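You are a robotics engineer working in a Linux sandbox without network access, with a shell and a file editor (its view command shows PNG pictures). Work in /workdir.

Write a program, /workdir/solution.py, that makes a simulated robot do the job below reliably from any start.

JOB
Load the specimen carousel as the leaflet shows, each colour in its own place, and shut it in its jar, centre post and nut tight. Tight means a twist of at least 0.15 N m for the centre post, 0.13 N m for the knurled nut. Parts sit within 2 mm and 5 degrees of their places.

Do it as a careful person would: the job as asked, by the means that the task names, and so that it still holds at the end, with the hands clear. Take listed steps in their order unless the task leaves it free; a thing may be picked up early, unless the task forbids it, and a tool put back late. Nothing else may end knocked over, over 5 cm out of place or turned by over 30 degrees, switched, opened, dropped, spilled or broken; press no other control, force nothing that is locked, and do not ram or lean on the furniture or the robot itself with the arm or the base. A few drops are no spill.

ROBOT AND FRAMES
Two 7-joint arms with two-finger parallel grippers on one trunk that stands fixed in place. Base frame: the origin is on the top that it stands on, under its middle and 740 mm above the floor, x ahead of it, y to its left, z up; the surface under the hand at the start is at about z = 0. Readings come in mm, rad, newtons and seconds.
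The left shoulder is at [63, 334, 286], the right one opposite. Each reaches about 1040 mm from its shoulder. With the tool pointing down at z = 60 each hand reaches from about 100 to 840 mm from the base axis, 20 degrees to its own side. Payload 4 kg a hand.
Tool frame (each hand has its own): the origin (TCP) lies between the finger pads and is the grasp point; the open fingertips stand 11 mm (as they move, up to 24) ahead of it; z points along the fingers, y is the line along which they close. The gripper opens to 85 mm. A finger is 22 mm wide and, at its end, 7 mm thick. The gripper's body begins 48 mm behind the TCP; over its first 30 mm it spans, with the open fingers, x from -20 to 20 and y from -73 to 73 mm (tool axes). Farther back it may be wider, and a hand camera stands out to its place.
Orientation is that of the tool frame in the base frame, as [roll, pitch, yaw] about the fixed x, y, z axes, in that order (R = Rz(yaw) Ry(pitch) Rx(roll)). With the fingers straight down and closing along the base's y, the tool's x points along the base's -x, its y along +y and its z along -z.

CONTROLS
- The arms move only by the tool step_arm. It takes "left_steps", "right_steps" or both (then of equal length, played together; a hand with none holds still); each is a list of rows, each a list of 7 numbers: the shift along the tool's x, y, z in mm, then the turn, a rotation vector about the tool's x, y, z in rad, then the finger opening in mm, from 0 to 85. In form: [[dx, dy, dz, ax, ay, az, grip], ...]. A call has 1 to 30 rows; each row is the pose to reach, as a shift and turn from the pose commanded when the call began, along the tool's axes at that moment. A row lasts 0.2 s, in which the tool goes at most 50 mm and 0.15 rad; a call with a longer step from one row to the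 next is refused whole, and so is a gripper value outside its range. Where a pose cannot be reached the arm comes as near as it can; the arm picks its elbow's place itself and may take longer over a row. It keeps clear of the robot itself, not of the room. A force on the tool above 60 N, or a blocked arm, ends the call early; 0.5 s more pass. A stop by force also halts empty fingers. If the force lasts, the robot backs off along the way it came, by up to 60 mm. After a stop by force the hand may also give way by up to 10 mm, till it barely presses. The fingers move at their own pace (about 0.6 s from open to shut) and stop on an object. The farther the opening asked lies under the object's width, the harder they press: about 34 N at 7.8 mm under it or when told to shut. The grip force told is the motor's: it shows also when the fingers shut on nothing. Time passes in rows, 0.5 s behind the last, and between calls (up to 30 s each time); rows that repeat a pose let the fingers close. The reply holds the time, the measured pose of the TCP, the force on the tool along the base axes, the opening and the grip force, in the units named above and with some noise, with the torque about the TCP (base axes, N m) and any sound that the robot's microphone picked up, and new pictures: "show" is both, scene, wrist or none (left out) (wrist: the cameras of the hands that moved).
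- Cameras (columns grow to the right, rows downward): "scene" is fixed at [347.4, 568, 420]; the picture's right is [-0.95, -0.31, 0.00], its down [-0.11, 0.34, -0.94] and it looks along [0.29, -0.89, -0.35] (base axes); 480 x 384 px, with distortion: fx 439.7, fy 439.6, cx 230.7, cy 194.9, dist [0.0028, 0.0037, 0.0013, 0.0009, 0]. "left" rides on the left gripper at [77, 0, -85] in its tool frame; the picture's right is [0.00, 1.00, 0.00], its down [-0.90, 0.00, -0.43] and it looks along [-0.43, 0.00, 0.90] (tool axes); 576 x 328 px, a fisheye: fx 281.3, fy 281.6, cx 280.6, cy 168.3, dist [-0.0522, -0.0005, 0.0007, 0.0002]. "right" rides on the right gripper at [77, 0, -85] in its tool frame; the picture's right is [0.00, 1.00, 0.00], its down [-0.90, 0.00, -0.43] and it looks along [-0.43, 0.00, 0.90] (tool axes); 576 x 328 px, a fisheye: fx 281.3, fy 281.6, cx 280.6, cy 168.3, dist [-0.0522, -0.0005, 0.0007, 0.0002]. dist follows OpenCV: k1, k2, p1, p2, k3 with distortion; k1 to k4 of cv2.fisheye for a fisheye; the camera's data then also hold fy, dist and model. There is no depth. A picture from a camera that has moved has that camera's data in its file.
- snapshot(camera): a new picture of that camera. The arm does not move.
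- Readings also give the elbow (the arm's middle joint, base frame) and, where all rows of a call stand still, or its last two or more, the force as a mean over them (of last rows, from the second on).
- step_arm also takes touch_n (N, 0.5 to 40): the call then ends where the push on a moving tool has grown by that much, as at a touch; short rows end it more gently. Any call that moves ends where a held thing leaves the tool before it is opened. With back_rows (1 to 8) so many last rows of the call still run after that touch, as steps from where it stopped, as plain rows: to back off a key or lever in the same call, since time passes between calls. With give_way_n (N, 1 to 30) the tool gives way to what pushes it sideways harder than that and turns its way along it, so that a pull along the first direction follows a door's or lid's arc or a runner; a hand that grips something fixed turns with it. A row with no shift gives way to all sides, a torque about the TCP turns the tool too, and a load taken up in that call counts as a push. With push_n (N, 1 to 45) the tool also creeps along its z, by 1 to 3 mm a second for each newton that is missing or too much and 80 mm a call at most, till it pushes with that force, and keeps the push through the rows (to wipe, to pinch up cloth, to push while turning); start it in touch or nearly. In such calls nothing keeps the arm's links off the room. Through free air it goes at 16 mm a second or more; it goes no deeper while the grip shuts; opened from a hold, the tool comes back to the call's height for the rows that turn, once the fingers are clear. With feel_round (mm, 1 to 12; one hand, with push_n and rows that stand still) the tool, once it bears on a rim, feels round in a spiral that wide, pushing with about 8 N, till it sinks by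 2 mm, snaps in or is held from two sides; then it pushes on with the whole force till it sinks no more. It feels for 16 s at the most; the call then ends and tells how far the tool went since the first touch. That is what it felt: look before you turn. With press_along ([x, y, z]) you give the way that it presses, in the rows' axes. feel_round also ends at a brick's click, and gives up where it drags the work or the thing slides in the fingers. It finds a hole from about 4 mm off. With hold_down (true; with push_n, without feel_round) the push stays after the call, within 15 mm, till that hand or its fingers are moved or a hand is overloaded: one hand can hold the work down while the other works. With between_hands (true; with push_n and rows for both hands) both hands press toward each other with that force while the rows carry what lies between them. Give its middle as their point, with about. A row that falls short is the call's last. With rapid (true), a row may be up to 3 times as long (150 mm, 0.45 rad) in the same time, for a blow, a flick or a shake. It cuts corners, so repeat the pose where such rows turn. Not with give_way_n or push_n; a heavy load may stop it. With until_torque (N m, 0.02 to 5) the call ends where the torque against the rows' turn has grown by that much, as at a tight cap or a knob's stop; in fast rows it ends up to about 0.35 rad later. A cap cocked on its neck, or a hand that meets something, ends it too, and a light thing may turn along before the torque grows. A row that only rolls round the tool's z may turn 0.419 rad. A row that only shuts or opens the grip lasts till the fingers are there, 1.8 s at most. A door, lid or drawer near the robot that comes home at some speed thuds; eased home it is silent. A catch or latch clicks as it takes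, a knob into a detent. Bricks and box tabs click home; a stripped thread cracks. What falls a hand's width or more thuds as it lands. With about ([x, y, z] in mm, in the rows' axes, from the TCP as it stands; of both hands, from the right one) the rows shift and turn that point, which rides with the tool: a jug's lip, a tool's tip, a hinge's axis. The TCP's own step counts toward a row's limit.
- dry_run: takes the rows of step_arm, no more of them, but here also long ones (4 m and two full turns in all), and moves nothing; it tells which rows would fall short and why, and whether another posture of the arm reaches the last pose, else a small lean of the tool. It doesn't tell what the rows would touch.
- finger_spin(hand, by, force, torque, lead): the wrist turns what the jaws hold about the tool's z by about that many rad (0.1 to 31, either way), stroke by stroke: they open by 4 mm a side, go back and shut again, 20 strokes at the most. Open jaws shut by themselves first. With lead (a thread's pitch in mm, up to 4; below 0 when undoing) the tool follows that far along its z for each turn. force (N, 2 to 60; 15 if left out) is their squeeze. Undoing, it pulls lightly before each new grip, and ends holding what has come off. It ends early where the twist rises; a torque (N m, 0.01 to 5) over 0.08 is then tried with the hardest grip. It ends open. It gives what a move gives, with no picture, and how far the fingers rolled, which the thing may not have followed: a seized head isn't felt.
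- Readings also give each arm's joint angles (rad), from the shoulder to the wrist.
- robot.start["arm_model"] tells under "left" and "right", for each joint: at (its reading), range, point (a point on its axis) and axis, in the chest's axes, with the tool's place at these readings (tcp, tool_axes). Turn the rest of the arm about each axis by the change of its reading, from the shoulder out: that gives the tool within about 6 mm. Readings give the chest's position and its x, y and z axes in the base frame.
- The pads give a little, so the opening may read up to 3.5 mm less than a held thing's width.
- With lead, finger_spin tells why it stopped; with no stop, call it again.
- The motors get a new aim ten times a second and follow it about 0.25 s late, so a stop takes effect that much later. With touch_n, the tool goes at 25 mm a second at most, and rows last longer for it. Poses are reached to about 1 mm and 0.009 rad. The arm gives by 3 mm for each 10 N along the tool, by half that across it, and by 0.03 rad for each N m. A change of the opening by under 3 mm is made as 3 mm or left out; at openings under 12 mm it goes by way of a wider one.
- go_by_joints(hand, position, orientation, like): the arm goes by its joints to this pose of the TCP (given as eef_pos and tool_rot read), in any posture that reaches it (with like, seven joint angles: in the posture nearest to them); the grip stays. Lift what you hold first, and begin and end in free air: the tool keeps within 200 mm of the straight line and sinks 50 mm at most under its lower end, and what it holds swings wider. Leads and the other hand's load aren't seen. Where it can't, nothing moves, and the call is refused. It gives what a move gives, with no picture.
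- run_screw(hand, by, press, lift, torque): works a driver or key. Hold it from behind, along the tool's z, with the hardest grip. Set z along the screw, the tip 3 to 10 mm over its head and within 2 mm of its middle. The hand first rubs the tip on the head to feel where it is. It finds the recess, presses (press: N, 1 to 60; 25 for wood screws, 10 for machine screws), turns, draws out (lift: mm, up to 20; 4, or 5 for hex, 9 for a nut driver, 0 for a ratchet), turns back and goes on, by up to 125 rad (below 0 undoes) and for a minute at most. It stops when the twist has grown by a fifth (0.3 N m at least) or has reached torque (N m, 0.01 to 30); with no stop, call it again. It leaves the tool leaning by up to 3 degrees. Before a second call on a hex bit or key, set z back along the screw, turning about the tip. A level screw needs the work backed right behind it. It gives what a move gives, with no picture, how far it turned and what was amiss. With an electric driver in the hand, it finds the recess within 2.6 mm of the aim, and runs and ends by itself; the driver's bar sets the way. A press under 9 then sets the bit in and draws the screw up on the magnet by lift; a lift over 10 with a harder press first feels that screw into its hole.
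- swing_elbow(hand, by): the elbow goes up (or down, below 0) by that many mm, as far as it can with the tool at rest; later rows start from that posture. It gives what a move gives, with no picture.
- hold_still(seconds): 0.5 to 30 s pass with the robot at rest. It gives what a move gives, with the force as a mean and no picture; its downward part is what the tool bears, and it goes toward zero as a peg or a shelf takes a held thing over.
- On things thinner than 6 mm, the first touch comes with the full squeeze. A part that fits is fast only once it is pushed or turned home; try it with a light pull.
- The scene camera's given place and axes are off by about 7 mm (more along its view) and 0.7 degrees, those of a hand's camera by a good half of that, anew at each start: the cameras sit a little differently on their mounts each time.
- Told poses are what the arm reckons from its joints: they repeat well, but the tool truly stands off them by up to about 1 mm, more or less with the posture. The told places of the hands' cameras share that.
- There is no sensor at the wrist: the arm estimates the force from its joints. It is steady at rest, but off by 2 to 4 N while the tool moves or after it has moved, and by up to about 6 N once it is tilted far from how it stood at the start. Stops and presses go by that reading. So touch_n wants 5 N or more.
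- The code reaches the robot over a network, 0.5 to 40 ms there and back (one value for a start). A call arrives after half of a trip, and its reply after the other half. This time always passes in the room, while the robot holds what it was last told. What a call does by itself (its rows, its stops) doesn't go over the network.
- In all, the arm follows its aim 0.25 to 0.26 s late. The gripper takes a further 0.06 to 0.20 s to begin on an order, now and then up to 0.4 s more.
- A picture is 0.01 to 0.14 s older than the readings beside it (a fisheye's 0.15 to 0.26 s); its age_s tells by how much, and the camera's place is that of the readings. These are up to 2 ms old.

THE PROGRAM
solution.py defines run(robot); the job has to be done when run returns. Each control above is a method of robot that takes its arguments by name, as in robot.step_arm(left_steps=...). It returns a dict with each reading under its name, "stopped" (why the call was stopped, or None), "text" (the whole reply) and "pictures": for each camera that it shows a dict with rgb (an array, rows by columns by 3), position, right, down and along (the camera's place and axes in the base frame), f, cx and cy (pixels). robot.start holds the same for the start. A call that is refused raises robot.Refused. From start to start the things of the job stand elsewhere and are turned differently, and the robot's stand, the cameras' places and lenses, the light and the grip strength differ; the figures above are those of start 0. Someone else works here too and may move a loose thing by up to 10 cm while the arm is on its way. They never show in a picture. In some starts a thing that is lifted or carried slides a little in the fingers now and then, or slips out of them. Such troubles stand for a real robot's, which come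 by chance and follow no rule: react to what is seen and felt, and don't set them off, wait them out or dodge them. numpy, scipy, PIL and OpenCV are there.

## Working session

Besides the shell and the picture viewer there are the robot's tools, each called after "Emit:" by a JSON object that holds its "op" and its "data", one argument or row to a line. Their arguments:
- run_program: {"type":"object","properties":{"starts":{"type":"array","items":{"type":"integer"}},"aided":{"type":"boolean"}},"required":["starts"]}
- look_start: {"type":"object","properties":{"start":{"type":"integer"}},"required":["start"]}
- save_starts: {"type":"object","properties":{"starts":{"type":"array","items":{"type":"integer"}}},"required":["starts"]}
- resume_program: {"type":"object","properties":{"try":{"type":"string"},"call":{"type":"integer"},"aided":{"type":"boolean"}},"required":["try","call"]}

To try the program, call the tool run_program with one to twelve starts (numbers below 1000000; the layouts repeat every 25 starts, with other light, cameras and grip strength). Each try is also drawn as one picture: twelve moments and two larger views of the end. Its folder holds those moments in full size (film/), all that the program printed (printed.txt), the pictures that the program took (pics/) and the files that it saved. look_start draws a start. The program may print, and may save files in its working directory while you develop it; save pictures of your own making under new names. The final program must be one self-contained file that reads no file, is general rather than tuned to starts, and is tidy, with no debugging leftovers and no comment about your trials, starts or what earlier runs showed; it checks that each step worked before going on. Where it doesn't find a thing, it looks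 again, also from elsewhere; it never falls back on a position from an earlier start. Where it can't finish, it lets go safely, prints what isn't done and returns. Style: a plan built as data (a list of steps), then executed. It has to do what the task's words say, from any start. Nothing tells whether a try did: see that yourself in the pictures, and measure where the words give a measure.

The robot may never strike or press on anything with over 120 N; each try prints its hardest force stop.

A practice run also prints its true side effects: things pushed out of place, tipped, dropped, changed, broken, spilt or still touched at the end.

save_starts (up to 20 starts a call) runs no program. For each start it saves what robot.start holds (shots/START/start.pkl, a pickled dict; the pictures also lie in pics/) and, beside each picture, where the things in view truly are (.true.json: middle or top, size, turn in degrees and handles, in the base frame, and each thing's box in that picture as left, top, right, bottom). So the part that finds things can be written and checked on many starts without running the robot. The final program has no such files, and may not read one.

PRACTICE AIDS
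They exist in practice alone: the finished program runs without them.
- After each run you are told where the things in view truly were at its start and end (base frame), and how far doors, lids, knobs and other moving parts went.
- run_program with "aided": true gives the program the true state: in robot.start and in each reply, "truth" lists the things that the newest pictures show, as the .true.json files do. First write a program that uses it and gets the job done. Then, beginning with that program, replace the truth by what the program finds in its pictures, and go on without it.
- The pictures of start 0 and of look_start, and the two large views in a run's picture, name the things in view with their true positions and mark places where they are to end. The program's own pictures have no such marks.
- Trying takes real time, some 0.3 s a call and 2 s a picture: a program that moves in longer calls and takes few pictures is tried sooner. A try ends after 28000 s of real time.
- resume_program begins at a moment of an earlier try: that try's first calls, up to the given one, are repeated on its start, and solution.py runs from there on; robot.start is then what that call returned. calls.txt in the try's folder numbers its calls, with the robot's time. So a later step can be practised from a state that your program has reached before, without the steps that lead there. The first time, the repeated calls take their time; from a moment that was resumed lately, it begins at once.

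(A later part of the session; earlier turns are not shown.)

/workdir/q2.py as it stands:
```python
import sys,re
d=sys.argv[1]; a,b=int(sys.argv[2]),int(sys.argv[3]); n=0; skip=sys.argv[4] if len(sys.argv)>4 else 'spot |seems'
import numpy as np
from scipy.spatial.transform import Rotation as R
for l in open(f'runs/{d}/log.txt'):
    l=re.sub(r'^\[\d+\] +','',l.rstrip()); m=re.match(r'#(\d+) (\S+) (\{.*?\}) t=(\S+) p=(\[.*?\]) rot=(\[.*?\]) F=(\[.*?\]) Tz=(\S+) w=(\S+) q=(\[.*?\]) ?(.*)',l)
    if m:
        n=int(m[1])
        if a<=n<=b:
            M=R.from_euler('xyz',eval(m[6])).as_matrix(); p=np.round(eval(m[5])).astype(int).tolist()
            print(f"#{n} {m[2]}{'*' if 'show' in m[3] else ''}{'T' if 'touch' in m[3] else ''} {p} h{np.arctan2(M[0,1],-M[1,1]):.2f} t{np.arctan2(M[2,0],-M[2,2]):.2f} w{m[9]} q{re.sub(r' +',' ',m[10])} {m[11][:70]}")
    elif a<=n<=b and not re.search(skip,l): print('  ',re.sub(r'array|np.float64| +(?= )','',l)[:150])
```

Emit:
{"op": "run_program", "data": {
  "starts": [0,1,2,3,4,5,6,7,8,9,10,11]
}}

```text
start 0: the program ran to its end; ended at 142 s after 52 calls; force stops 0; side effects: none; picture: runs/015_start0/film.png
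truly, at the start (base frame, mm): jar base middle [568.0, -354.0, 28.0], turned 134.0 degrees; carousel plate middle [386.0, -203.0, 12.0], turned 161.0 degrees; small mount middle [842.0, -364.0, 10.0], turned 117.0 degrees; grounding collar middle [925.0, -427.0, 5.0], turned 114.0 degrees; small mount middle [790.0, -346.0, 10.0], turned 113.0 degrees; grounding collar middle [763.0, -292.0, 5.0], turned 127.0 degrees; small mount middle [874.0, -402.0, 10.0], turned 117.0 degrees; grounding collar middle [859.0, -309.0, 5.0], turned 135.0 degrees; pin stub middle [496.0, -55.0, 13.0], turned 147.0 degrees; pin stub middle [522.0, -15.0, 13.0], turned 147.0 degrees; pin stub middle [416.0, -3.0, 13.0], turned 147.0 degrees; pin stub middle [442.0, 37.0, 13.0], turned 147.0 degrees; pin stub middle [603.0, -68.0, 13.0], turned 147.0 degrees; pin stub middle [536.0, -82.0, 13.0], turned 147.0 degrees; pin stub middle [482.0, 11.0, 13.0], turned 147.0 degrees; pin stub middle [456.0, -29.0, 13.0], turned 147.0 degrees
truly, at the end (base frame, mm): jar base middle [568.0, -354.0, 28.0], turned 134.0 degrees; carousel plate middle [568.0, -354.0, 32.0], turned 134.0 degrees; small mount middle [842.0, -364.0, 10.0], turned 117.0 degrees; grounding collar middle [925.0, -427.0, 5.0], turned 114.0 degrees; small mount middle [790.0, -346.0, 10.0], turned 113.0 degrees; grounding collar middle [763.0, -292.0, 5.0], turned 127.0 degrees; small mount middle [874.0, -402.0, 10.0], turned 117.0 degrees; grounding collar middle [859.0, -309.0, 5.0], turned 135.0 degrees; pin stub middle [496.0, -55.0, 13.0], turned 147.0 degrees; pin stub middle [522.0, -15.0, 13.0], turned 147.0 degrees; pin stub middle [416.0, -3.0, 13.0], turned 147.0 degrees; pin stub middle [442.0,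 37.0, 13.0], turned 147.0 degrees; pin stub middle [603.0, -68.0, 13.0], turned 147.0 degrees; pin stub middle [536.0, -82.0, 13.0], turned 147.0 degrees; pin stub middle [482.0, 11.0, 13.0], turned 147.0 degrees; pin stub middle [456.0, -29.0, 13.0], turned 147.0 degrees
put the plate in its place: the plate slipped out of the fingers
put the lid in its place: the lid slipped out of the fingers
The carousel is loaded and shut in its jar.

start 1: the program ran to its end; ended at 411 s after 125 calls; force stops 0; side effects: none; picture: runs/015_start1/film.png
truly, at the start (base frame, mm): jar base middle [541.0, -339.0, 28.0], turned 142.0 degrees; carousel plate middle [329.0, -142.0, 12.0], turned 168.0 degrees; small mount middle [781.0, -422.0, 10.0], turned 140.0 degrees; grounding collar middle [921.0, -480.0, 5.0], turned 122.0 degrees; small mount middle [745.0, -372.0, 10.0], turned 121.0 degrees; grounding collar middle [856.0, -366.0, 5.0], turned 137.0 degrees; small mount middle [882.0, -515.0, 10.0], turned 108.0 degrees; grounding collar middle [832.0, -288.0, 5.0], turned 141.0 degrees; pin stub middle [487.0, -33.0, 13.0], turned 141.0 degrees; pin stub middle [517.0, 5.0, 13.0], turned 141.0 degrees; pin stub middle [412.0, 27.0, 13.0], turned 141.0 degrees; pin stub middle [442.0, 65.0, 13.0], turned 141.0 degrees; pin stub middle [592.0, -56.0, 13.0], turned 141.0 degrees; pin stub middle [524.0, -63.0, 13.0], turned 141.0 degrees; pin stub middle [479.0, 35.0, 13.0], turned 141.0 degrees; pin stub middle [449.0, -3.0, 13.0], turned 141.0 degrees
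truly, at the end (base frame, mm): jar base middle [541.0, -339.0, 28.0], turned 142.0 degrees; carousel plate middle [329.0, -142.0, 12.0], turned 168.0 degrees; small mount middle [781.0, -422.0, 10.0], turned 140.0 degrees; grounding collar middle [921.0, -480.0, 5.0], turned 122.0 degrees; small mount middle [745.0, -372.0, 10.0], turned 121.0 degrees; grounding collar middle [856.0, -366.0, 5.0], turned 137.0 degrees; small mount middle [882.0, -515.0, 10.0], turned 108.0 degrees; grounding collar middle [832.0, -288.0, 5.0], turned 141.0 degrees; pin stub middle [487.0, -33.0, 13.0], turned 141.0 degrees; pin stub middle [517.0, 5.0, 13.0], turned 141.0 degrees; pin stub middle [412.0, 27.0, 13.0], turned 141.0 degrees; pin stub middle [442.0, 65.0, 13.0], turned 141.0 degrees; pin stub middle [592.0, -56.0, 13.0], turned 141.0 degrees; pin stub middle [524.0, -63.0, 13.0], turned 141.0 degrees; pin stub middle [479.0, 35.0, 13.0], turned 141.0 degrees; pin stub middle [449.0, -3.0, 13.0], turned 141.0 degrees
The carousel is loaded and shut in its jar.

start 2: the program ran to its end; ended at 416 s after 123 calls; force stops 0; side effects: none; picture: runs/015_start2/film.png
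truly, at the start (base frame, mm): jar base middle [557.0, -357.0, 28.0], turned 146.0 degrees; carousel plate middle [321.0, -126.0, 12.0], turned 146.0 degrees; small mount middle [828.0, -425.0, 10.0], turned 123.0 degrees; grounding collar middle [895.0, -504.0, 5.0], turned 119.0 degrees; small mount middle [783.0, -398.0, 10.0], turned 113.0 degrees; grounding collar middle [750.0, -318.0, 5.0], turned 131.0 degrees; small mount middle [927.0, -389.0, 10.0], turned 119.0 degrees; grounding collar middle [755.0, -229.0, 5.0], turned 112.0 degrees; pin stub middle [485.0, -68.0, 13.0], turned 132.0 degrees; pin stub middle [521.0, -36.0, 13.0], turned 132.0 degrees; pin stub middle [421.0, 3.0, 13.0], turned 132.0 degrees; pin stub middle [456.0, 36.0, 13.0], turned 132.0 degrees; pin stub middle [585.0, -107.0, 13.0], turned 132.0 degrees; pin stub middle [517.0, -104.0, 13.0], turned 132.0 degrees; pin stub middle [488.0, 0.0, 13.0], turned 132.0 degrees; pin stub middle [453.0, -32.0, 13.0], turned 132.0 degrees
truly, at the end (base frame, mm): jar base middle [557.0, -357.0, 28.0], turned 146.0 degrees; carousel plate middle [321.0, -126.0, 12.0], turned 146.0 degrees; small mount middle [828.0, -425.0, 10.0], turned 123.0 degrees; grounding collar middle [895.0, -504.0, 5.0], turned 119.0 degrees; small mount middle [783.0, -398.0, 10.0], turned 113.0 degrees; grounding collar middle [750.0, -318.0, 5.0], turned 131.0 degrees; small mount middle [927.0, -389.0, 10.0], turned 119.0 degrees; grounding collar middle [755.0, -229.0, 5.0], turned 112.0 degrees; pin stub middle [485.0, -68.0, 13.0], turned 132.0 degrees; pin stub middle [521.0, -36.0, 13.0], turned 132.0 degrees; pin stub middle [421.0, 3.0, 13.0], turned 132.0 degrees; pin stub middle [456.0, 36.0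, 13.0], turned 132.0 degrees; pin stub middle [585.0, -107.0, 13.0], turned 132.0 degrees; pin stub middle [517.0, -104.0, 13.0], turned 132.0 degrees; pin stub middle [488.0, 0.0, 13.0], turned 132.0 degrees; pin stub middle [453.0, -32.0, 13.0], turned 132.0 degrees
The carousel is loaded and shut in its jar.

start 3: the program ran to its end; ended at 130 s after 46 calls; force stops 0; side effects: none; picture: runs/015_start3/film.png
truly, at the start (base frame, mm): jar base middle [555.0, -336.0, 28.0], turned 135.0 degrees; carousel plate middle [320.0, -126.0, 12.0], turned 162.0 degrees; small mount middle [660.0, -442.0, 10.0], turned 143.0 degrees; grounding collar middle [921.0, -432.0, 5.0], turned 141.0 degrees; small mount middle [806.0, -410.0, 10.0], turned 125.0 degrees; grounding collar middle [871.0, -392.0, 5.0], turned 147.0 degrees; small mount middle [863.0, -480.0, 10.0], turned 127.0 degrees; grounding collar middle [751.0, -258.0, 5.0], turned 101.0 degrees; pin stub middle [478.0, -62.0, 13.0], turned 132.0 degrees; pin stub middle [514.0, -30.0, 13.0], turned 132.0 degrees; pin stub middle [414.0, 9.0, 13.0], turned 132.0 degrees; pin stub middle [450.0, 41.0, 13.0], turned 132.0 degrees; pin stub middle [578.0, -102.0, 13.0], turned 132.0 degrees; pin stub middle [510.0, -98.0, 13.0], turned 132.0 degrees; pin stub middle [482.0, 6.0, 13.0], turned 132.0 degrees; pin stub middle [446.0, -27.0, 13.0], turned 132.0 degrees
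truly, at the end (base frame, mm): jar base middle [555.0, -336.0, 28.0], turned 135.0 degrees; carousel plate middle [556.0, -336.0, 32.0], turned 135.0 degrees; small mount middle [660.0, -442.0, 10.0], turned 143.0 degrees; grounding collar middle [921.0, -432.0, 5.0], turned 141.0 degrees; small mount middle [806.0, -410.0, 10.0], turned 125.0 degrees; grounding collar middle [871.0, -392.0, 5.0], turned 147.0 degrees; small mount middle [863.0, -480.0, 10.0], turned 127.0 degrees; grounding collar middle [751.0, -258.0, 5.0], turned 101.0 degrees; pin stub middle [478.0, -62.0, 13.0], turned 132.0 degrees; pin stub middle [514.0, -30.0, 13.0], turned 132.0 degrees; pin stub middle [414.0, 9.0, 13.0], turned 132.0 degrees; pin stub middle [450.0, 41.0, 13.0], turned 132.0 degrees; pin stub middle [578.0, -102.0, 13.0], turned 132.0 degrees; pin stub middle [510.0, -98.0, 13.0], turned 132.0 degrees; pin stub middle [482.0, 6.0, 13.0], turned 132.0 degrees; pin stub middle [446.0, -27.0, 13.0], turned 132.0 degrees
put the plate in its place: the plate slipped out of the fingers
put the lid in its place: the lid slipped out of the fingers
The carousel is loaded and shut in its jar.

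start 4: the program ran to its end; ended at 135 s after 46 calls; force stops 0; side effects: none; picture: runs/015_start4/film.png
truly, at the start (base frame, mm): jar base middle [539.0, -368.0, 28.0], turned 133.0 degrees; carousel plate middle [316.0, -127.0, 12.0], turned 166.0 degrees; small mount middle [692.0, -411.0, 10.0], turned 113.0 degrees; grounding collar middle [934.0, -490.0, 5.0], turned 144.0 degrees; small mount middle [773.0, -391.0, 10.0], turned 121.0 degrees; grounding collar middle [773.0, -286.0, 5.0], turned 151.0 degrees; small mount middle [907.0, -410.0, 10.0], turned 122.0 degrees; grounding collar middle [846.0, -322.0, 5.0], turned 131.0 degrees; pin stub middle [482.0, -72.0, 13.0], turned 129.0 degrees; pin stub middle [519.0, -42.0, 13.0], turned 129.0 degrees; pin stub middle [422.0, 3.0, 13.0], turned 129.0 degrees; pin stub middle [459.0, 33.0, 13.0], turned 129.0 degrees; pin stub middle [579.0, -117.0, 13.0], turned 129.0 degrees; pin stub middle [512.0, -109.0, 13.0], turned 129.0 degrees; pin stub middle [489.0, -4.0, 13.0], turned 129.0 degrees; pin stub middle [452.0, -34.0, 13.0], turned 129.0 degrees
truly, at the end (base frame, mm): jar base middle [539.0, -368.0, 28.0], turned 133.0 degrees; carousel plate middle [539.0, -368.0, 32.0], turned 132.0 degrees; small mount middle [692.0, -411.0, 10.0], turned 113.0 degrees; grounding collar middle [934.0, -490.0, 5.0], turned 144.0 degrees; small mount middle [773.0, -391.0, 10.0], turned 121.0 degrees; grounding collar middle [773.0, -286.0, 5.0], turned 151.0 degrees; small mount middle [907.0, -410.0, 10.0], turned 122.0 degrees; grounding collar middle [846.0, -322.0, 5.0], turned 131.0 degrees; pin stub middle [482.0, -72.0, 13.0], turned 129.0 degrees; pin stub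 middle [519.0, -42.0, 13.0], turned 129.0 degrees; pin stub middle [422.0, 3.0, 13.0], turned 129.0 degrees; pin stub middle [459.0, 33.0, 13.0], turned 129.0 degrees; pin stub middle [579.0, -117.0, 13.0], turned 129.0 degrees; pin stub middle [512.0, -109.0, 13.0], turned 129.0 degrees; pin stub middle [489.0, -4.0, 13.0], turned 129.0 degrees; pin stub middle [452.0, -34.0, 13.0], turned 129.0 degrees
put the plate in its place: the plate slipped out of the fingers
put the lid in its place: the lid slipped out of the fingers
The carousel is loaded and shut in its jar.

start 5: the program ran to its end; ended at 427 s after 156 calls; force stops 0; side effects: none; picture: runs/015_start5/film.png
truly, at the start (base frame, mm): jar base middle [580.0, -325.0, 28.0], turned 136.0 degrees; carousel plate middle [409.0, -132.0, 12.0], turned 140.0 degrees; small mount middle [793.0, -416.0, 10.0], turned 146.0 degrees; grounding collar middle [1001.0, -434.0, 5.0], turned 102.0 degrees; small mount middle [744.0, -376.0, 10.0], turned 120.0 degrees; grounding collar middle [867.0, -271.0, 5.0], turned 134.0 degrees; small mount middle [933.0, -456.0, 10.0], turned 169.0 degrees; grounding collar middle [919.0, -342.0, 5.0], turned 108.0 degrees; pin stub middle [518.0, -65.0, 13.0], turned 134.0 degrees; pin stub middle [553.0, -32.0, 13.0], turned 134.0 degrees; pin stub middle [452.0, 4.0, 13.0], turned 134.0 degrees; pin stub middle [487.0, 38.0, 13.0], turned 134.0 degrees; pin stub middle [619.0, -102.0, 13.0], turned 134.0 degrees; pin stub middle [551.0, -100.0, 13.0], turned 134.0 degrees; pin stub middle [520.0, 3.0, 13.0], turned 134.0 degrees; pin stub middle [485.0, -30.0, 13.0], turned 134.0 degrees
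truly, at the end (base frame, mm): jar base middle [580.0, -325.0, 28.0], turned 136.0 degrees; carousel plate middle [580.0, -325.0, 32.0], turned 137.0 degrees; small mount middle [556.0, -351.0, 33.0], turned 161.0 degrees; grounding collar middle [1026.0, -438.0, 5.0], turned 98.0 degrees; small mount middle [613.0, -334.0, 33.0], turned 125.0 degrees; grounding collar middle [867.0, -271.0, 5.0], turned 134.0 degrees; small mount middle [570.0, -293.0, 33.0], turned 159.0 degrees; grounding collar middle [919.0, -342.0, 5.0], turned 108.0 degrees; pin stub middle [518.0, -65.0, 13.0], turned 134.0 degrees; pin stub middle [553.0, -32.0, 13.0], turned 134.0 degrees; pin stub middle [452.0, 4.0, 13.0], turned 134.0 degrees; pin stub middle [487.0, 38.0, 13.0], turned 134.0 degrees; pin stub middle [619.0, -102.0, 13.0], turned 134.0 degrees; pin stub middle [551.0, -100.0, 13.0], turned 134.0 degrees; pin stub middle [520.0, 3.0, 13.0], turned 134.0 degrees; pin stub middle [485.0, -30.0, 13.0], turned 134.0 degrees
put the black mount in its place: the black mount slipped out of the fingers
put the black mount in its place: the black mount slipped out of the fingers
put the red mount in its place: the red mount slipped out of the fingers
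put the green mount in its place: the green mount slipped out of the fingers
put the black mount's collar in its place: the fingers didn't get hold of the black mount's collar
put the black mount's collar in its place: there is no room to take the black mount's collar
put the black mount's collar in its place: there is no room to take the black mount's collar
put the black mount's collar in its place: there is no room to take the black mount's collar
put the black mount's collar in its place: there is no room to take the black mount's collar
put the black mount's collar in its place: there is no room to take the black mount's collar
put the black mount's collar in its place: there is no room to take the black mount's collar
put the black mount's collar in its place: there is no room to take the black mount's collar
Not done: put the black mount's collar in its place; put the red mount's collar in its place; put the green mount's collar in its place

start 6: the program ran to its end; ended at 325 s after 95 calls; force stops 0; side effects: none; picture: runs/015_start6/film.png
truly, at the start (base frame, mm): jar base middle [518.0, -334.0, 28.0], turned 130.0 degrees; carousel plate middle [364.0, -151.0, 12.0], turned 147.0 degrees; small mount middle [814.0, -474.0, 10.0], turned 128.0 degrees; grounding collar middle [914.0, -390.0, 5.0], turned 126.0 degrees; small mount middle [709.0, -404.0, 10.0], turned 155.0 degrees; grounding collar middle [875.0, -337.0, 5.0], turned 143.0 degrees; small mount middle [881.0, -456.0, 10.0], turned 134.0 degrees; grounding collar middle [743.0, -268.0, 5.0], turned 117.0 degrees; pin stub middle [468.0, -52.0, 13.0], turned 142.0 degrees; pin stub middle [497.0, -14.0, 13.0], turned 142.0 degrees; pin stub middle [392.0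, 7.0, 13.0], turned 142.0 degrees; pin stub middle [422.0, 45.0, 13.0], turned 142.0 degrees; pin stub middle [573.0, -73.0, 13.0], turned 142.0 degrees; pin stub middle [505.0, -81.0, 13.0], turned 142.0 degrees; pin stub middle [459.0, 16.0, 13.0], turned 142.0 degrees; pin stub middle [430.0, -22.0, 13.0], turned 142.0 degrees
truly, at the end (base frame, mm): jar base middle [518.0, -334.0, 28.0], turned 130.0 degrees; carousel plate middle [518.0, -333.0, 32.0], turned 130.0 degrees; small mount middle [814.0, -474.0, 10.0], turned 128.0 degrees; grounding collar middle [914.0, -390.0, 5.0], turned 126.0 degrees; small mount middle [709.0, -404.0, 10.0], turned 155.0 degrees; grounding collar middle [875.0, -337.0, 5.0], turned 143.0 degrees; small mount middle [881.0, -456.0, 10.0], turned 134.0 degrees; grounding collar middle [743.0, -268.0, 5.0], turned 117.0 degrees; pin stub middle [468.0, -53.0, 13.0], turned 142.0 degrees; pin stub middle [497.0, -15.0, 13.0], turned 142.0 degrees; pin stub middle [419.0, -47.0, 7.0], turned -99.0 degrees; pin stub middle [493.0, -273.0, 31.0], turned 103.0 degrees; pin stub middle [533.0, -270.0, 31.0], turned 40.0 degrees; pin stub middle [506.0, -82.0, 13.0], turned 142.0 degrees; pin stub middle [460.0, 15.0, 13.0], turned 142.0 degrees; pin stub middle [430.0, -23.0, 13.0], turned 142.0 degrees
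put the yellow stub in its place: the yellow stub slipped out of the fingers
put the orange stub in its place: the orange stub slipped out of the fingers
put the orange stub in its place: there is no room to take the orange stub
put the orange stub in its place: there is no room to take the orange stub
put the orange stub in its place: there is no room to take the orange stub
put the orange stub in its place: there is no room to take the orange stub
put the orange stub in its place: there is no room to take the orange stub
put the orange stub in its place: there is no room to take the orange stub
put the orange stub in its place: there is no room to take the orange stub
Not done: put the orange stub in its place; put the blue stub in its place; put the white stub in its place; put the red stub in its place; put the teal stub in its place; put the pink stub in its place; put the green stub in its place; put the purple stub in its place

start 7: the program ran to its end; ended at 2473 s after 716 calls; force stops 0; side effects: none; picture: runs/015_start7/film.png
truly, at the start (base frame, mm): jar base middle [520.0, -320.0, 28.0], turned 147.0 degrees; carousel plate middle [357.0, -152.0, 12.0], turned 154.0 degrees; small mount middle [844.0, -312.0, 10.0], turned 99.0 degrees; grounding collar middle [932.0, -480.0, 5.0], turned 118.0 degrees; small mount middle [763.0, -298.0, 10.0], turned 152.0 degrees; grounding collar middle [906.0, -414.0, 5.0], turned 143.0 degrees; small mount middle [857.0, -449.0, 10.0], turned 125.0 degrees; grounding collar middle [867.0, -363.0, 5.0], turned 148.0 degrees; pin stub middle [507.0, -44.0, 13.0], turned 140.0 degrees; pin stub middle [538.0, -8.0, 13.0], turned 140.0 degrees; pin stub middle [434.0, 18.0, 13.0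], turned 140.0 degrees; pin stub middle [465.0, 54.0, 13.0], turned 140.0 degrees; pin stub middle [611.0, -70.0, 13.0], turned 140.0 degrees; pin stub middle [543.0, -76.0, 13.0], turned 140.0 degrees; pin stub middle [501.0, 23.0, 13.0], turned 140.0 degrees; pin stub middle [470.0, -13.0, 13.0], turned 140.0 degrees
truly, at the end (base frame, mm): jar base middle [520.0, -320.0, 28.0], turned 147.0 degrees; carousel plate middle [520.0, -320.0, 32.0], turned 147.0 degrees; small mount middle [844.0, -312.0, 10.0], turned 99.0 degrees; grounding collar middle [932.0, -480.0, 5.0], turned 118.0 degrees; small mount middle [763.0, -298.0, 10.0], turned 152.0 degrees; grounding collar middle [906.0, -414.0, 5.0], turned 143.0 degrees; small mount middle [857.0, -449.0, 10.0], turned 125.0 degrees; grounding collar middle [867.0, -363.0, 5.0], turned 148.0 degrees; pin stub middle [485.0, -375.0, 31.0], turned 160.0 degrees; pin stub middle [459.0, -344.0, 31.0], turned 104.0 degrees; pin stub middle [456.0, -303.0, 31.0], turned 101.0 degrees; pin stub middle [479.0, -269.0, 31.0], turned 105.0 degrees; pin stub middle [516.0, -254.0, 31.0], turned 65.0 degrees; pin stub middle [543.0, -77.0, 13.0], turned 140.0 degrees; pin stub middle [527.0, -69.0, 21.0], turned -92.0 degrees; pin stub middle [585.0, -337.0, 31.0], turned -66.0 degrees
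put the yellow stub in its place: the yellow stub slipped out of the fingers
put the white stub in its place: the white stub slipped out of the fingers
put the pink stub in its place: the pink stub slipped out of the fingers
put the green stub in its place: the green stub slipped out of the fingers
put the green stub in its place: there is no room to take the green stub
put the green stub in its place: there is no room to take the green stub
put the green stub in its place: there is no room to take the green stub
put the green stub in its place: there is no room to take the green stub
put the green stub in its place: there is no room to take the green stub
put the green stub in its place: there is no room to take the green stub
put the green stub in its place: there is no room to take the green stub
Not done: put the green stub in its place; put the purple stub in its place

start 8: the program ran to its end; ended at 1033 s after 335 calls; force stops 0; side effects: none; picture: runs/015_start8/film.png
truly, at the start (base frame, mm): jar base middle [549.0, -375.0, 28.0], turned 132.0 degrees; carousel plate middle [307.0, -136.0, 12.0], turned 144.0 degrees; small mount middle [825.0, -416.0, 10.0], turned 121.0 degrees; grounding collar middle [903.0, -408.0, 5.0], turned 131.0 degrees; small mount middle [691.0, -309.0, 10.0], turned 164.0 degrees; grounding collar middle [865.0, -357.0, 5.0], turned 143.0 degrees; small mount middle [855.0, -452.0, 10.0], turned 148.0 degrees; grounding collar middle [776.0, -238.0, 5.0], turned 114.0 degrees; pin stub middle [459.0, -64.0, 13.0], turned 123.0 degrees; pin stub middle [499.0, -37.0, 13.0], turned 123.0 degrees; pin stub middle [406.0, 17.0, 13.0], turned 123.0 degrees; pin stub middle [446.0, 43.0, 13.0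], turned 123.0 degrees; pin stub middle [552.0, -117.0, 13.0], turned 123.0 degrees; pin stub middle [485.0, -104.0, 13.0], turned 123.0 degrees; pin stub middle [473.0, 3.0, 13.0], turned 123.0 degrees; pin stub middle [433.0, -23.0, 13.0], turned 123.0 degrees
truly, at the end (base frame, mm): jar base middle [549.0, -375.0, 28.0], turned 132.0 degrees; carousel plate middle [549.0, -374.0, 32.0], turned 132.0 degrees; small mount middle [825.0, -416.0, 10.0], turned 121.0 degrees; grounding collar middle [903.0, -408.0, 5.0], turned 131.0 degrees; small mount middle [691.0, -309.0, 10.0], turned 164.0 degrees; grounding collar middle [865.0, -357.0, 5.0], turned 143.0 degrees; small mount middle [855.0, -452.0, 10.0], turned 148.0 degrees; grounding collar middle [776.0, -238.0, 5.0], turned 114.0 degrees; pin stub middle [500.0, -418.0, 31.0], turned 79.0 degrees; pin stub middle [483.0, -381.0, 31.0], turned 83.0 degrees; pin stub middle [491.0, -341.0, 31.0], turned 77.0 degrees; pin stub middle [522.0, -314.0, 31.0], turned 169.0 degrees; pin stub middle [563.0, -310.0, 31.0], turned -101.0 degrees; pin stub middle [598.0, -330.0, 31.0], turned 106.0 degrees; pin stub middle [614.0, -368.0, 31.0], turned 97.0 degrees; pin stub middle [606.0, -408.0, 31.0], turned 96.0 degrees
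put the yellow stub in its place: the yellow stub slipped out of the fingers
put the black stub in its place: the black stub slipped out of the fingers
put the red stub in its place: the red stub slipped out of the fingers
put the pink stub in its place: the pink stub slipped out of the fingers
put the green stub in its place: the green stub slipped out of the fingers
The carousel is loaded and shut in its jar.

start 9: the program ran to its end; ended at 485 s after 189 calls; force stops 0; side effects: none; picture: runs/015_start9/film.png
truly, at the start (base frame, mm): jar base middle [538.0, -330.0, 28.0], turned 140.0 degrees; carousel plate middle [364.0, -158.0, 12.0], turned 162.0 degrees; small mount middle [766.0, -290.0, 10.0], turned 162.0 degrees; grounding collar middle [923.0, -427.0, 5.0], turned 133.0 degrees; small mount middle [812.0, -345.0, 10.0], turned 130.0 degrees; grounding collar middle [901.0, -361.0, 5.0], turned 137.0 degrees; small mount middle [847.0, -390.0, 10.0], turned 159.0 degrees; grounding collar middle [696.0, -370.0, 5.0], turned 114.0 degrees; pin stub middle [504.0, -75.0, 13.0], turned 131.0 degrees; pin stub middle [540.0, -44.0, 13.0], turned 131.0 degrees; pin stub middle [441.0, -3.0, 13.0], turned 131.0 degrees; pin stub middle [477.0, 29.0, 13.0], turned 131.0 degrees; pin stub middle [603.0, -116.0, 13.0], turned 131.0 degrees; pin stub middle [535.0, -111.0, 13.0], turned 131.0 degrees; pin stub middle [508.0, -7.0, 13.0], turned 131.0 degrees; pin stub middle [472.0, -39.0, 13.0], turned 131.0 degrees
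truly, at the end (base frame, mm): jar base middle [534.0, -329.0, 28.0], turned 141.0 degrees; carousel plate middle [534.0, -329.0, 32.0], turned 142.0 degrees; small mount middle [514.0, -356.0, 33.0], turned 178.0 degrees; grounding collar middle [568.0, -333.0, 39.0], turned 134.0 degrees; small mount middle [568.0, -334.0, 33.0], turned 127.0 degrees; grounding collar middle [522.0, -298.0, 39.0], turned 97.0 degrees; small mount middle [522.0, -298.0, 33.0], turned 55.0 degrees; grounding collar middle [514.0, -356.0, 39.0], turned 152.0 degrees; pin stub middle [504.0, -75.0, 13.0], turned 131.0 degrees; pin stub middle [540.0, -44.0, 13.0], turned 131.0 degrees; pin stub middle [441.0, -3.0, 13.0], turned 131.0 degrees; pin stub middle [477.0, 29.0, 13.0], turned 131.0 degrees; pin stub middle [603.0, -116.0, 13.0], turned 131.0 degrees; pin stub middle [535.0, -111.0, 13.0], turned 131.0 degrees; pin stub middle [508.0, -7.0, 13.0], turned 131.0 degrees; pin stub middle [472.0, -39.0, 13.0], turned 131.0 degrees
put the black mount in its place: the black mount slipped out of the fingers
put the black mount in its place: the black mount doesn't show in its place
put the red mount in its place: the red mount slipped out of the fingers
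put the green mount in its place: the green mount slipped out of the fingers
put the black mount's collar in its place: the black mount's collar slipped out of the fingers
put the red mount's collar in its place: the red mount's collar slipped out of the fingers
put the green mount's collar in its place: the green mount's collar slipped out of the fingers
The carousel is loaded and shut in its jar.

start 10: the program ran to its end; ended at 484 s after 162 calls; force stops 0; side effects: none; picture: runs/015_start10/film.png
truly, at the start (base frame, mm): jar base middle [590.0, -345.0, 28.0], turned 130.0 degrees; carousel plate middle [311.0, -128.0, 12.0], turned 160.0 degrees; small mount middle [795.0, -422.0, 10.0], turned 135.0 degrees; grounding collar middle [920.0, -423.0, 5.0], turned 132.0 degrees; small mount middle [738.0, -389.0, 10.0], turned 170.0 degrees; grounding collar middle [868.0, -350.0, 5.0], turned 131.0 degrees; small mount middle [833.0, -468.0, 10.0], turned 153.0 degrees; grounding collar middle [800.0, -294.0, 5.0], turned 170.0 degrees; pin stub middle [508.0, -94.0, 13.0], turned 137.0 degrees; pin stub middle [541.0, -59.0, 13.0], turned 137.0 degrees; pin stub middle [438.0, -29.0, 13.0], turned 137.0 degrees; pin stub middle [470.0, 6.0, 13.0], turned 137.0 degrees; pin stub middle [612.0, -124.0, 13.0], turned 137.0 degrees; pin stub middle [544.0, -127.0, 13.0], turned 137.0 degrees; pin stub middle [506.0, -26.0, 13.0], turned 137.0 degrees; pin stub middle [473.0, -62.0, 13.0], turned 137.0 degrees
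truly, at the end (base frame, mm): jar base middle [590.0, -345.0, 28.0], turned 130.0 degrees; carousel plate middle [590.0, -345.0, 32.0], turned 130.0 degrees; small mount middle [564.0, -367.0, 33.0], turned 163.0 degrees; grounding collar middle [584.0, -311.0, 39.0], turned 88.0 degrees; small mount middle [623.0, -356.0, 33.0], turned 172.0 degrees; grounding collar middle [623.0, -356.0, 39.0], turned 134.0 degrees; small mount middle [584.0, -311.0, 33.0], turned 96.0 degrees; grounding collar middle [564.0, -367.0, 39.0], turned -178.0 degrees; pin stub middle [508.0, -94.0, 13.0], turned 137.0 degrees; pin stub middle [541.0, -59.0, 13.0], turned 137.0 degrees; pin stub middle [438.0, -29.0, 13.0], turned 137.0 degrees; pin stub middle [470.0, 6.0, 13.0], turned 137.0 degrees; pin stub middle [612.0, -124.0, 13.0], turned 137.0 degrees; pin stub middle [544.0, -127.0, 13.0], turned 137.0 degrees; pin stub middle [506.0, -26.0, 13.0], turned 137.0 degrees; pin stub middle [473.0, -62.0, 13.0], turned 137.0 degrees
put the plate in its place: the plate slipped out of the fingers
screw the centre post tight: the centre post slipped out of the fingers
put the red mount in its place: the red mount slipped out of the fingers
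put the green mount in its place: the green mount slipped out of the fingers
put the black mount's collar in its place: the black mount's collar slipped out of the fingers
put the red mount's collar in its place: the red mount's collar slipped out of the fingers
The carousel is loaded and shut in its jar.

start 11: the program ran to its end; ended at 1033 s after 340 calls; force stops 0; side effects: none; picture: runs/015_start11/film.png
truly, at the start (base frame, mm): jar base middle [585.0, -356.0, 28.0], turned 130.0 degrees; carousel plate middle [353.0, -162.0, 12.0], turned -169.0 degrees; small mount middle [817.0, -422.0, 10.0], turned 136.0 degrees; grounding collar middle [915.0, -413.0, 5.0], turned 153.0 degrees; small mount middle [707.0, -272.0, 10.0], turned 155.0 degrees; grounding collar middle [870.0, -344.0, 5.0], turned 109.0 degrees; small mount middle [856.0, -480.0, 10.0], turned 126.0 degrees; grounding collar middle [831.0, -295.0, 5.0], turned 134.0 degrees; pin stub middle [529.0, -81.0, 13.0], turned 140.0 degrees; pin stub middle [559.0, -44.0, 13.0], turned 140.0 degrees; pin stub middle [455.0, -20.0, 13.0], turned 140.0 degrees; pin stub middle [485.0, 17.0, 13.0], turned 140.0 degrees; pin stub middle [633.0, -105.0, 13.0], turned 140.0 degrees; pin stub middle [566.0, -112.0, 13.0], turned 140.0 degrees; pin stub middle [522.0, -13.0, 13.0], turned 140.0 degrees; pin stub middle [492.0, -50.0, 13.0], turned 140.0 degrees
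truly, at the end (base frame, mm): jar base middle [585.0, -356.0, 28.0], turned 130.0 degrees; carousel plate middle [584.0, -356.0, 32.0], turned 130.0 degrees; small mount middle [817.0, -422.0, 10.0], turned 136.0 degrees; grounding collar middle [915.0, -413.0, 5.0], turned 153.0 degrees; small mount middle [707.0, -272.0, 10.0], turned 155.0 degrees; grounding collar middle [870.0, -344.0, 5.0], turned 109.0 degrees; small mount middle [856.0, -480.0, 10.0], turned 126.0 degrees; grounding collar middle [831.0, -295.0, 5.0], turned 134.0 degrees; pin stub middle [534.0, -399.0, 31.0], turned 103.0 degrees; pin stub middle [519.0, -361.0, 31.0], turned 103.0 degrees; pin stub middle [528.0, -322.0, 31.0], turned 174.0 degrees; pin stub middle [559.0, -295.0, 31.0], turned 64.0 degrees; pin stub middle [600.0, -292.0, 31.0], turned 124.0 degrees; pin stub middle [634.0, -313.0, 31.0], turned 129.0 degrees; pin stub middle [650.0, -351.0, 31.0], turned 56.0 degrees; pin stub middle [640.0, -391.0, 31.0], turned 72.0 degrees
put the black stub in its place: the black stub slipped out of the fingers
put the orange stub in its place: the orange stub slipped out of the fingers
put the orange stub in its place: the orange stub didn't go in
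put the red stub in its place: the red stub slipped out of the fingers
put the pink stub in its place: the pink stub slipped out of the fingers
put the green stub in its place: the green stub slipped out of the fingers
The carousel is loaded and shut in its jar.
```

```bash
cd /workdir; grep -c leant runs/015*/log.txt | tr '\n' ' '; echo; grep -c "swin" runs/015*/log.txt | tr '\n' ' '; echo; n=$(grep -B3 -m1 "didn't get hold" runs/015_start5/log.txt | grep -o '#[0-9]*' | head -1 | tr -d '#'); python3 q2.py 015_start5 $((n-3)) $((n+12)) | cut -c1-190; echo; python3 q2.py 015_start6 55 70 'spot ' | cut -c1-170
```

```text
runs/015_start0/log.txt:0 runs/015_start1/log.txt:0 runs/015_start10/log.txt:0 runs/015_start11/log.txt:0 runs/015_start2/log.txt:0 runs/015_start3/log.txt:0 runs/015_start4/log.txt:0 runs/015_start5/log.txt:0 runs/015_start6/log.txt:0 runs/015_start7/log.txt:0 runs/015_start8/log.txt:0 runs/015_start9/log.txt:0 
runs/015_start0/log.txt:0 runs/015_start1/log.txt:63 runs/015_start10/log.txt:0 runs/015_start11/log.txt:10 runs/015_start2/log.txt:59 runs/015_start3/log.txt:0 runs/015_start4/log.txt:0 runs/015_start5/log.txt:1 runs/015_start6/log.txt:1 runs/015_start7/log.txt:11 runs/015_start8/log.txt:9 runs/015_start9/log.txt:2 
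#114 step[1] [554, -352, 55] h0.20 t-0.00 w33.5/0 q[-0.05 0.74 -0. 1.66 -0. 0.74 0.25] 
#115 step[4]* [554, -352, 99] h0.20 t-0.00 w33.5/0 q[-0.05 0.66 -0. 1.63 -0. 0.85 0.25] 
   left green mount [-0.39 -0.38 0. ] share 0.77
   === STEP put the black mount's collar in its place
   grasp black mount's collar [ 990.33 -430.89 25.54 -0.28 0.84] width 30.0 opening 42.0
#116 step[15]* [958, -422, 57] h-0.28 t0.84 w42.4/0 q[ 0.07 1.27 0.34 0.81 -0.16 0.27 -0.25] 
   measure black mount's collar shift [-2.08 0.94 0. ] share 0.95 paint 1.00
#117 step[9]T [988, -430, 27] h-0.28 t0.84 w42.4/0 q[ 0.03 1.42 0.37 0.54 -0.16 0.39 -0.28] 
#118 step[1] [988, -430, 26] h-0.28 t0.84 w0.0/24 q[ 0.03 1.42 0.36 0.54 -0.16 0.39 -0.28] 
#119 step[1] [988, -430, 26] h-0.28 t0.84 w42.4/0 q[ 0.03 1.42 0.36 0.54 -0.16 0.39 -0.28] 
   TROUBLE the fingers didn't get hold of the black mount's collar
   === STEP put the black mount's collar in its place
#120 step[2] [988, -430, 56] h-0.28 t0.84 w42.4/0 q[ 0.03 1.37 0.36 0.56 -0.16 0.42 -0.26] 
#121 step[9]* [884, -479, 156] h-0.00 t0.45 w14.3/0 q[-0.2 1.19 0.09 0.4 -0.19 1.11 0.25] 
#122 step[7]* [883, -353, 156] h0.00 t0.45 w14.3/0 q[-0. 1.11 0.13 0.58 -0.15 1. 0.09] 
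#123 step[7]* [897, -464, 91] h0.00 t0.45 w14.3/0 q[-0.18 1.29 0.08 0.39 -0.18 1.03 0.24] 
#124 step[6]* [897, -376, 91] h0.00 t0.45 w14.3/0 q[-0.04 1.22 0.11 0.53 -0.16 0.95 0.12] 
   close 0.83 [1026. -438. 0.] 1.00
   TROUBLE there is no room to take the black mount's collar
   === STEP put the black mount's collar in its place
#125 step[2] [897, -377, 122] h0.00 t0.45 w14.3/0 q[-0.05 1.2 0.11 0.49 -0.15 1.01 0.12] 
#126 step[6]* [884, -478, 154] h0.00 t0.45 w14.3/0 q[-0.2 1.2 0.07 0.39 -0.18 1.12 0.26] 
#127 step[7]* [884, -353, 155] h0.00 t0.45 w14.3/0 q[ 0. 1.12 0.16 0.56 -0.19 1.02 0.1 ] 
#128 step[7]* [898, -465, 91] h0.00 t0.45 w14.3/0 q[-0.17 1.29 0.11 0.39 -0.22 1.04 0.25] 
#129 step[6]* [897, -378, 91] h0.00 t0.45 w14.3/0 q[-0.04 1.23 0.14 0.53 -0.19 0.95 0.13] 
   close 0.98 [1026. -438. 0.] 1.00
   TROUBLE there is no room to take the black mount's collar
   === STEP put the black mount's collar in its place

#55 step[11]* [391, 8, 82] h0.80 t-0.00 w30.4/0 q[ 1.04 0.68 0.38 1.73 -0.33 0.8 0.3 ] 
   measure orange stub shift [ 0.51 -1.85 0. ] share 0.70 paint 1.00
#56 step[10]T [392, 6, 37] h0.80 t-0.00 w30.4/0 q[ 1.01 0.75 0.34 1.76 -0.36 0.69 0.33] 
#57 step[1] [392, 6, 37] h0.80 t-0.00 w17.8/28 q[ 1.01 0.75 0.34 1.76 -0.36 0.69 0.33] 
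   DROP orange stub row 1 of 21 [396.47 -12.79 57.96]
#58 step[21]* [400, -32, 58] h0.71 t0.00 w24.5/0 q[ 0.96 0.69 0.36 1.83 -0.36 0.69 0.32] 
   TROUBLE the orange stub slipped out of the fingers
   === STEP put the orange stub in its place
#59 step[2] [400, -32, 88] h0.72 t0.00 w0.0/20 q[ 0.98 0.63 0.38 1.81 -0.32 0.77 0.29] 
#60 step[11]* [370, -96, 141] h-0.00 t0.44 w14.7/0 q[ 1.68 0.43 1. 2.3 -0.2 0.27 -0.6 ] 
#61 step[7]* [370, 29, 140] h0.00 t0.44 w14.7/0 q[ 1.75 0.63 0.94 1.97 -0.28 0.51 -0.75] 
   seems orange stub 0.79 [419.6 -48.22 0.05] 0.69
#62 step[8]* [388, -94, 65] h0.01 t0.36 w14.7/0 q[ 1.24 0.58 0.57 2.27 -0.42 0.11 -0.37] 
#63 step[6]* [397, -7, 61] h0.00 t0.45 w14.7/0 q[ 1.51 0.73 0.73 2.09 -0.45 0.21 -0.56] 
   close 0.86 [419. -48. 0.] 0.69
   TROUBLE there is no room to take the orange stub
   === STEP put the orange stub in its place
#64 step[2] [397, -7, 92] h-0.00 t0.45 w14.7/0 q[ 1.57 0.68 0.82 2.08 -0.41 0.3 -0.57] 
#65 step[7]* [387, -111, 141] h0.00 t0.45 w14.7/0 q[ 1.59 0.42 0.98 2.31 -0.26 0.25 -0.48] 
#66 step[7]* [387, 14, 141] h0.00 t0.45 w14.7/0 q[ 1.71 0.62 0.96 1.99 -0.32 0.48 -0.66] 
   seems orange stub 0.86 [419.54 -48.33 0.04] 0.69
#67 step[7]* [387, -94, 65] h0.00 t0.36 w14.7/0 q[ 1.25 0.58 0.58 2.28 -0.45 0.11 -0.35] 
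#68 step[6]* [396, -7, 61] h0.00 t0.44 w14.7/0 q[ 1.52 0.74 0.74 2.09 -0.48 0.23 -0.53] 
   close 0.79 [419. -48. 0.] 0.69
   TROUBLE there is no room to take the orange stub
   === STEP put the orange stub in its place
#69 step[2] [396, -7, 92] h0.00 t0.44 w14.7/0 q[ 1.58 0.68 0.83 2.07 -0.43 0.32 -0.55] 
#70 step[7]* [386, -111, 141] h0.00 t0.44 w14.7/0 q[ 1.61 0.43 1.01 2.3 -0.31 0.26 -0.42] 
```

```bash
cd /workdir; python3 - <<'E'
import cv2,numpy as np
ims=[cv2.resize(cv2.imread(f'shots/{s}/pics/000_scene.png')[60:260,160:400],None,fx=2.5,fy=2.5,interpolation=cv2.INTER_CUBIC) for s in (2,5,7,8)]
for im in ims:
    for k in range(0,240,20): cv2.line(im,(int(k*2.5),0),(int(k*2.5),8),(0,0,255)); cv2.putText(im,str(k+160),(int(k*2.5),20),0,.35,(0,0,255))
    for k in range(20,200,20): cv2.line(im,(0,int(k*2.5)),(8,int(k*2.5)),(0,0,255)); cv2.putText(im,str(k+60),(10,int(k*2.5)+4),0,.35,(0,0,255))
cv2.imwrite('v/m1.png',np.vstack([np.hstack(ims[:2]),np.hstack(ims[2:])]))
E
```

```text
(no output)
```

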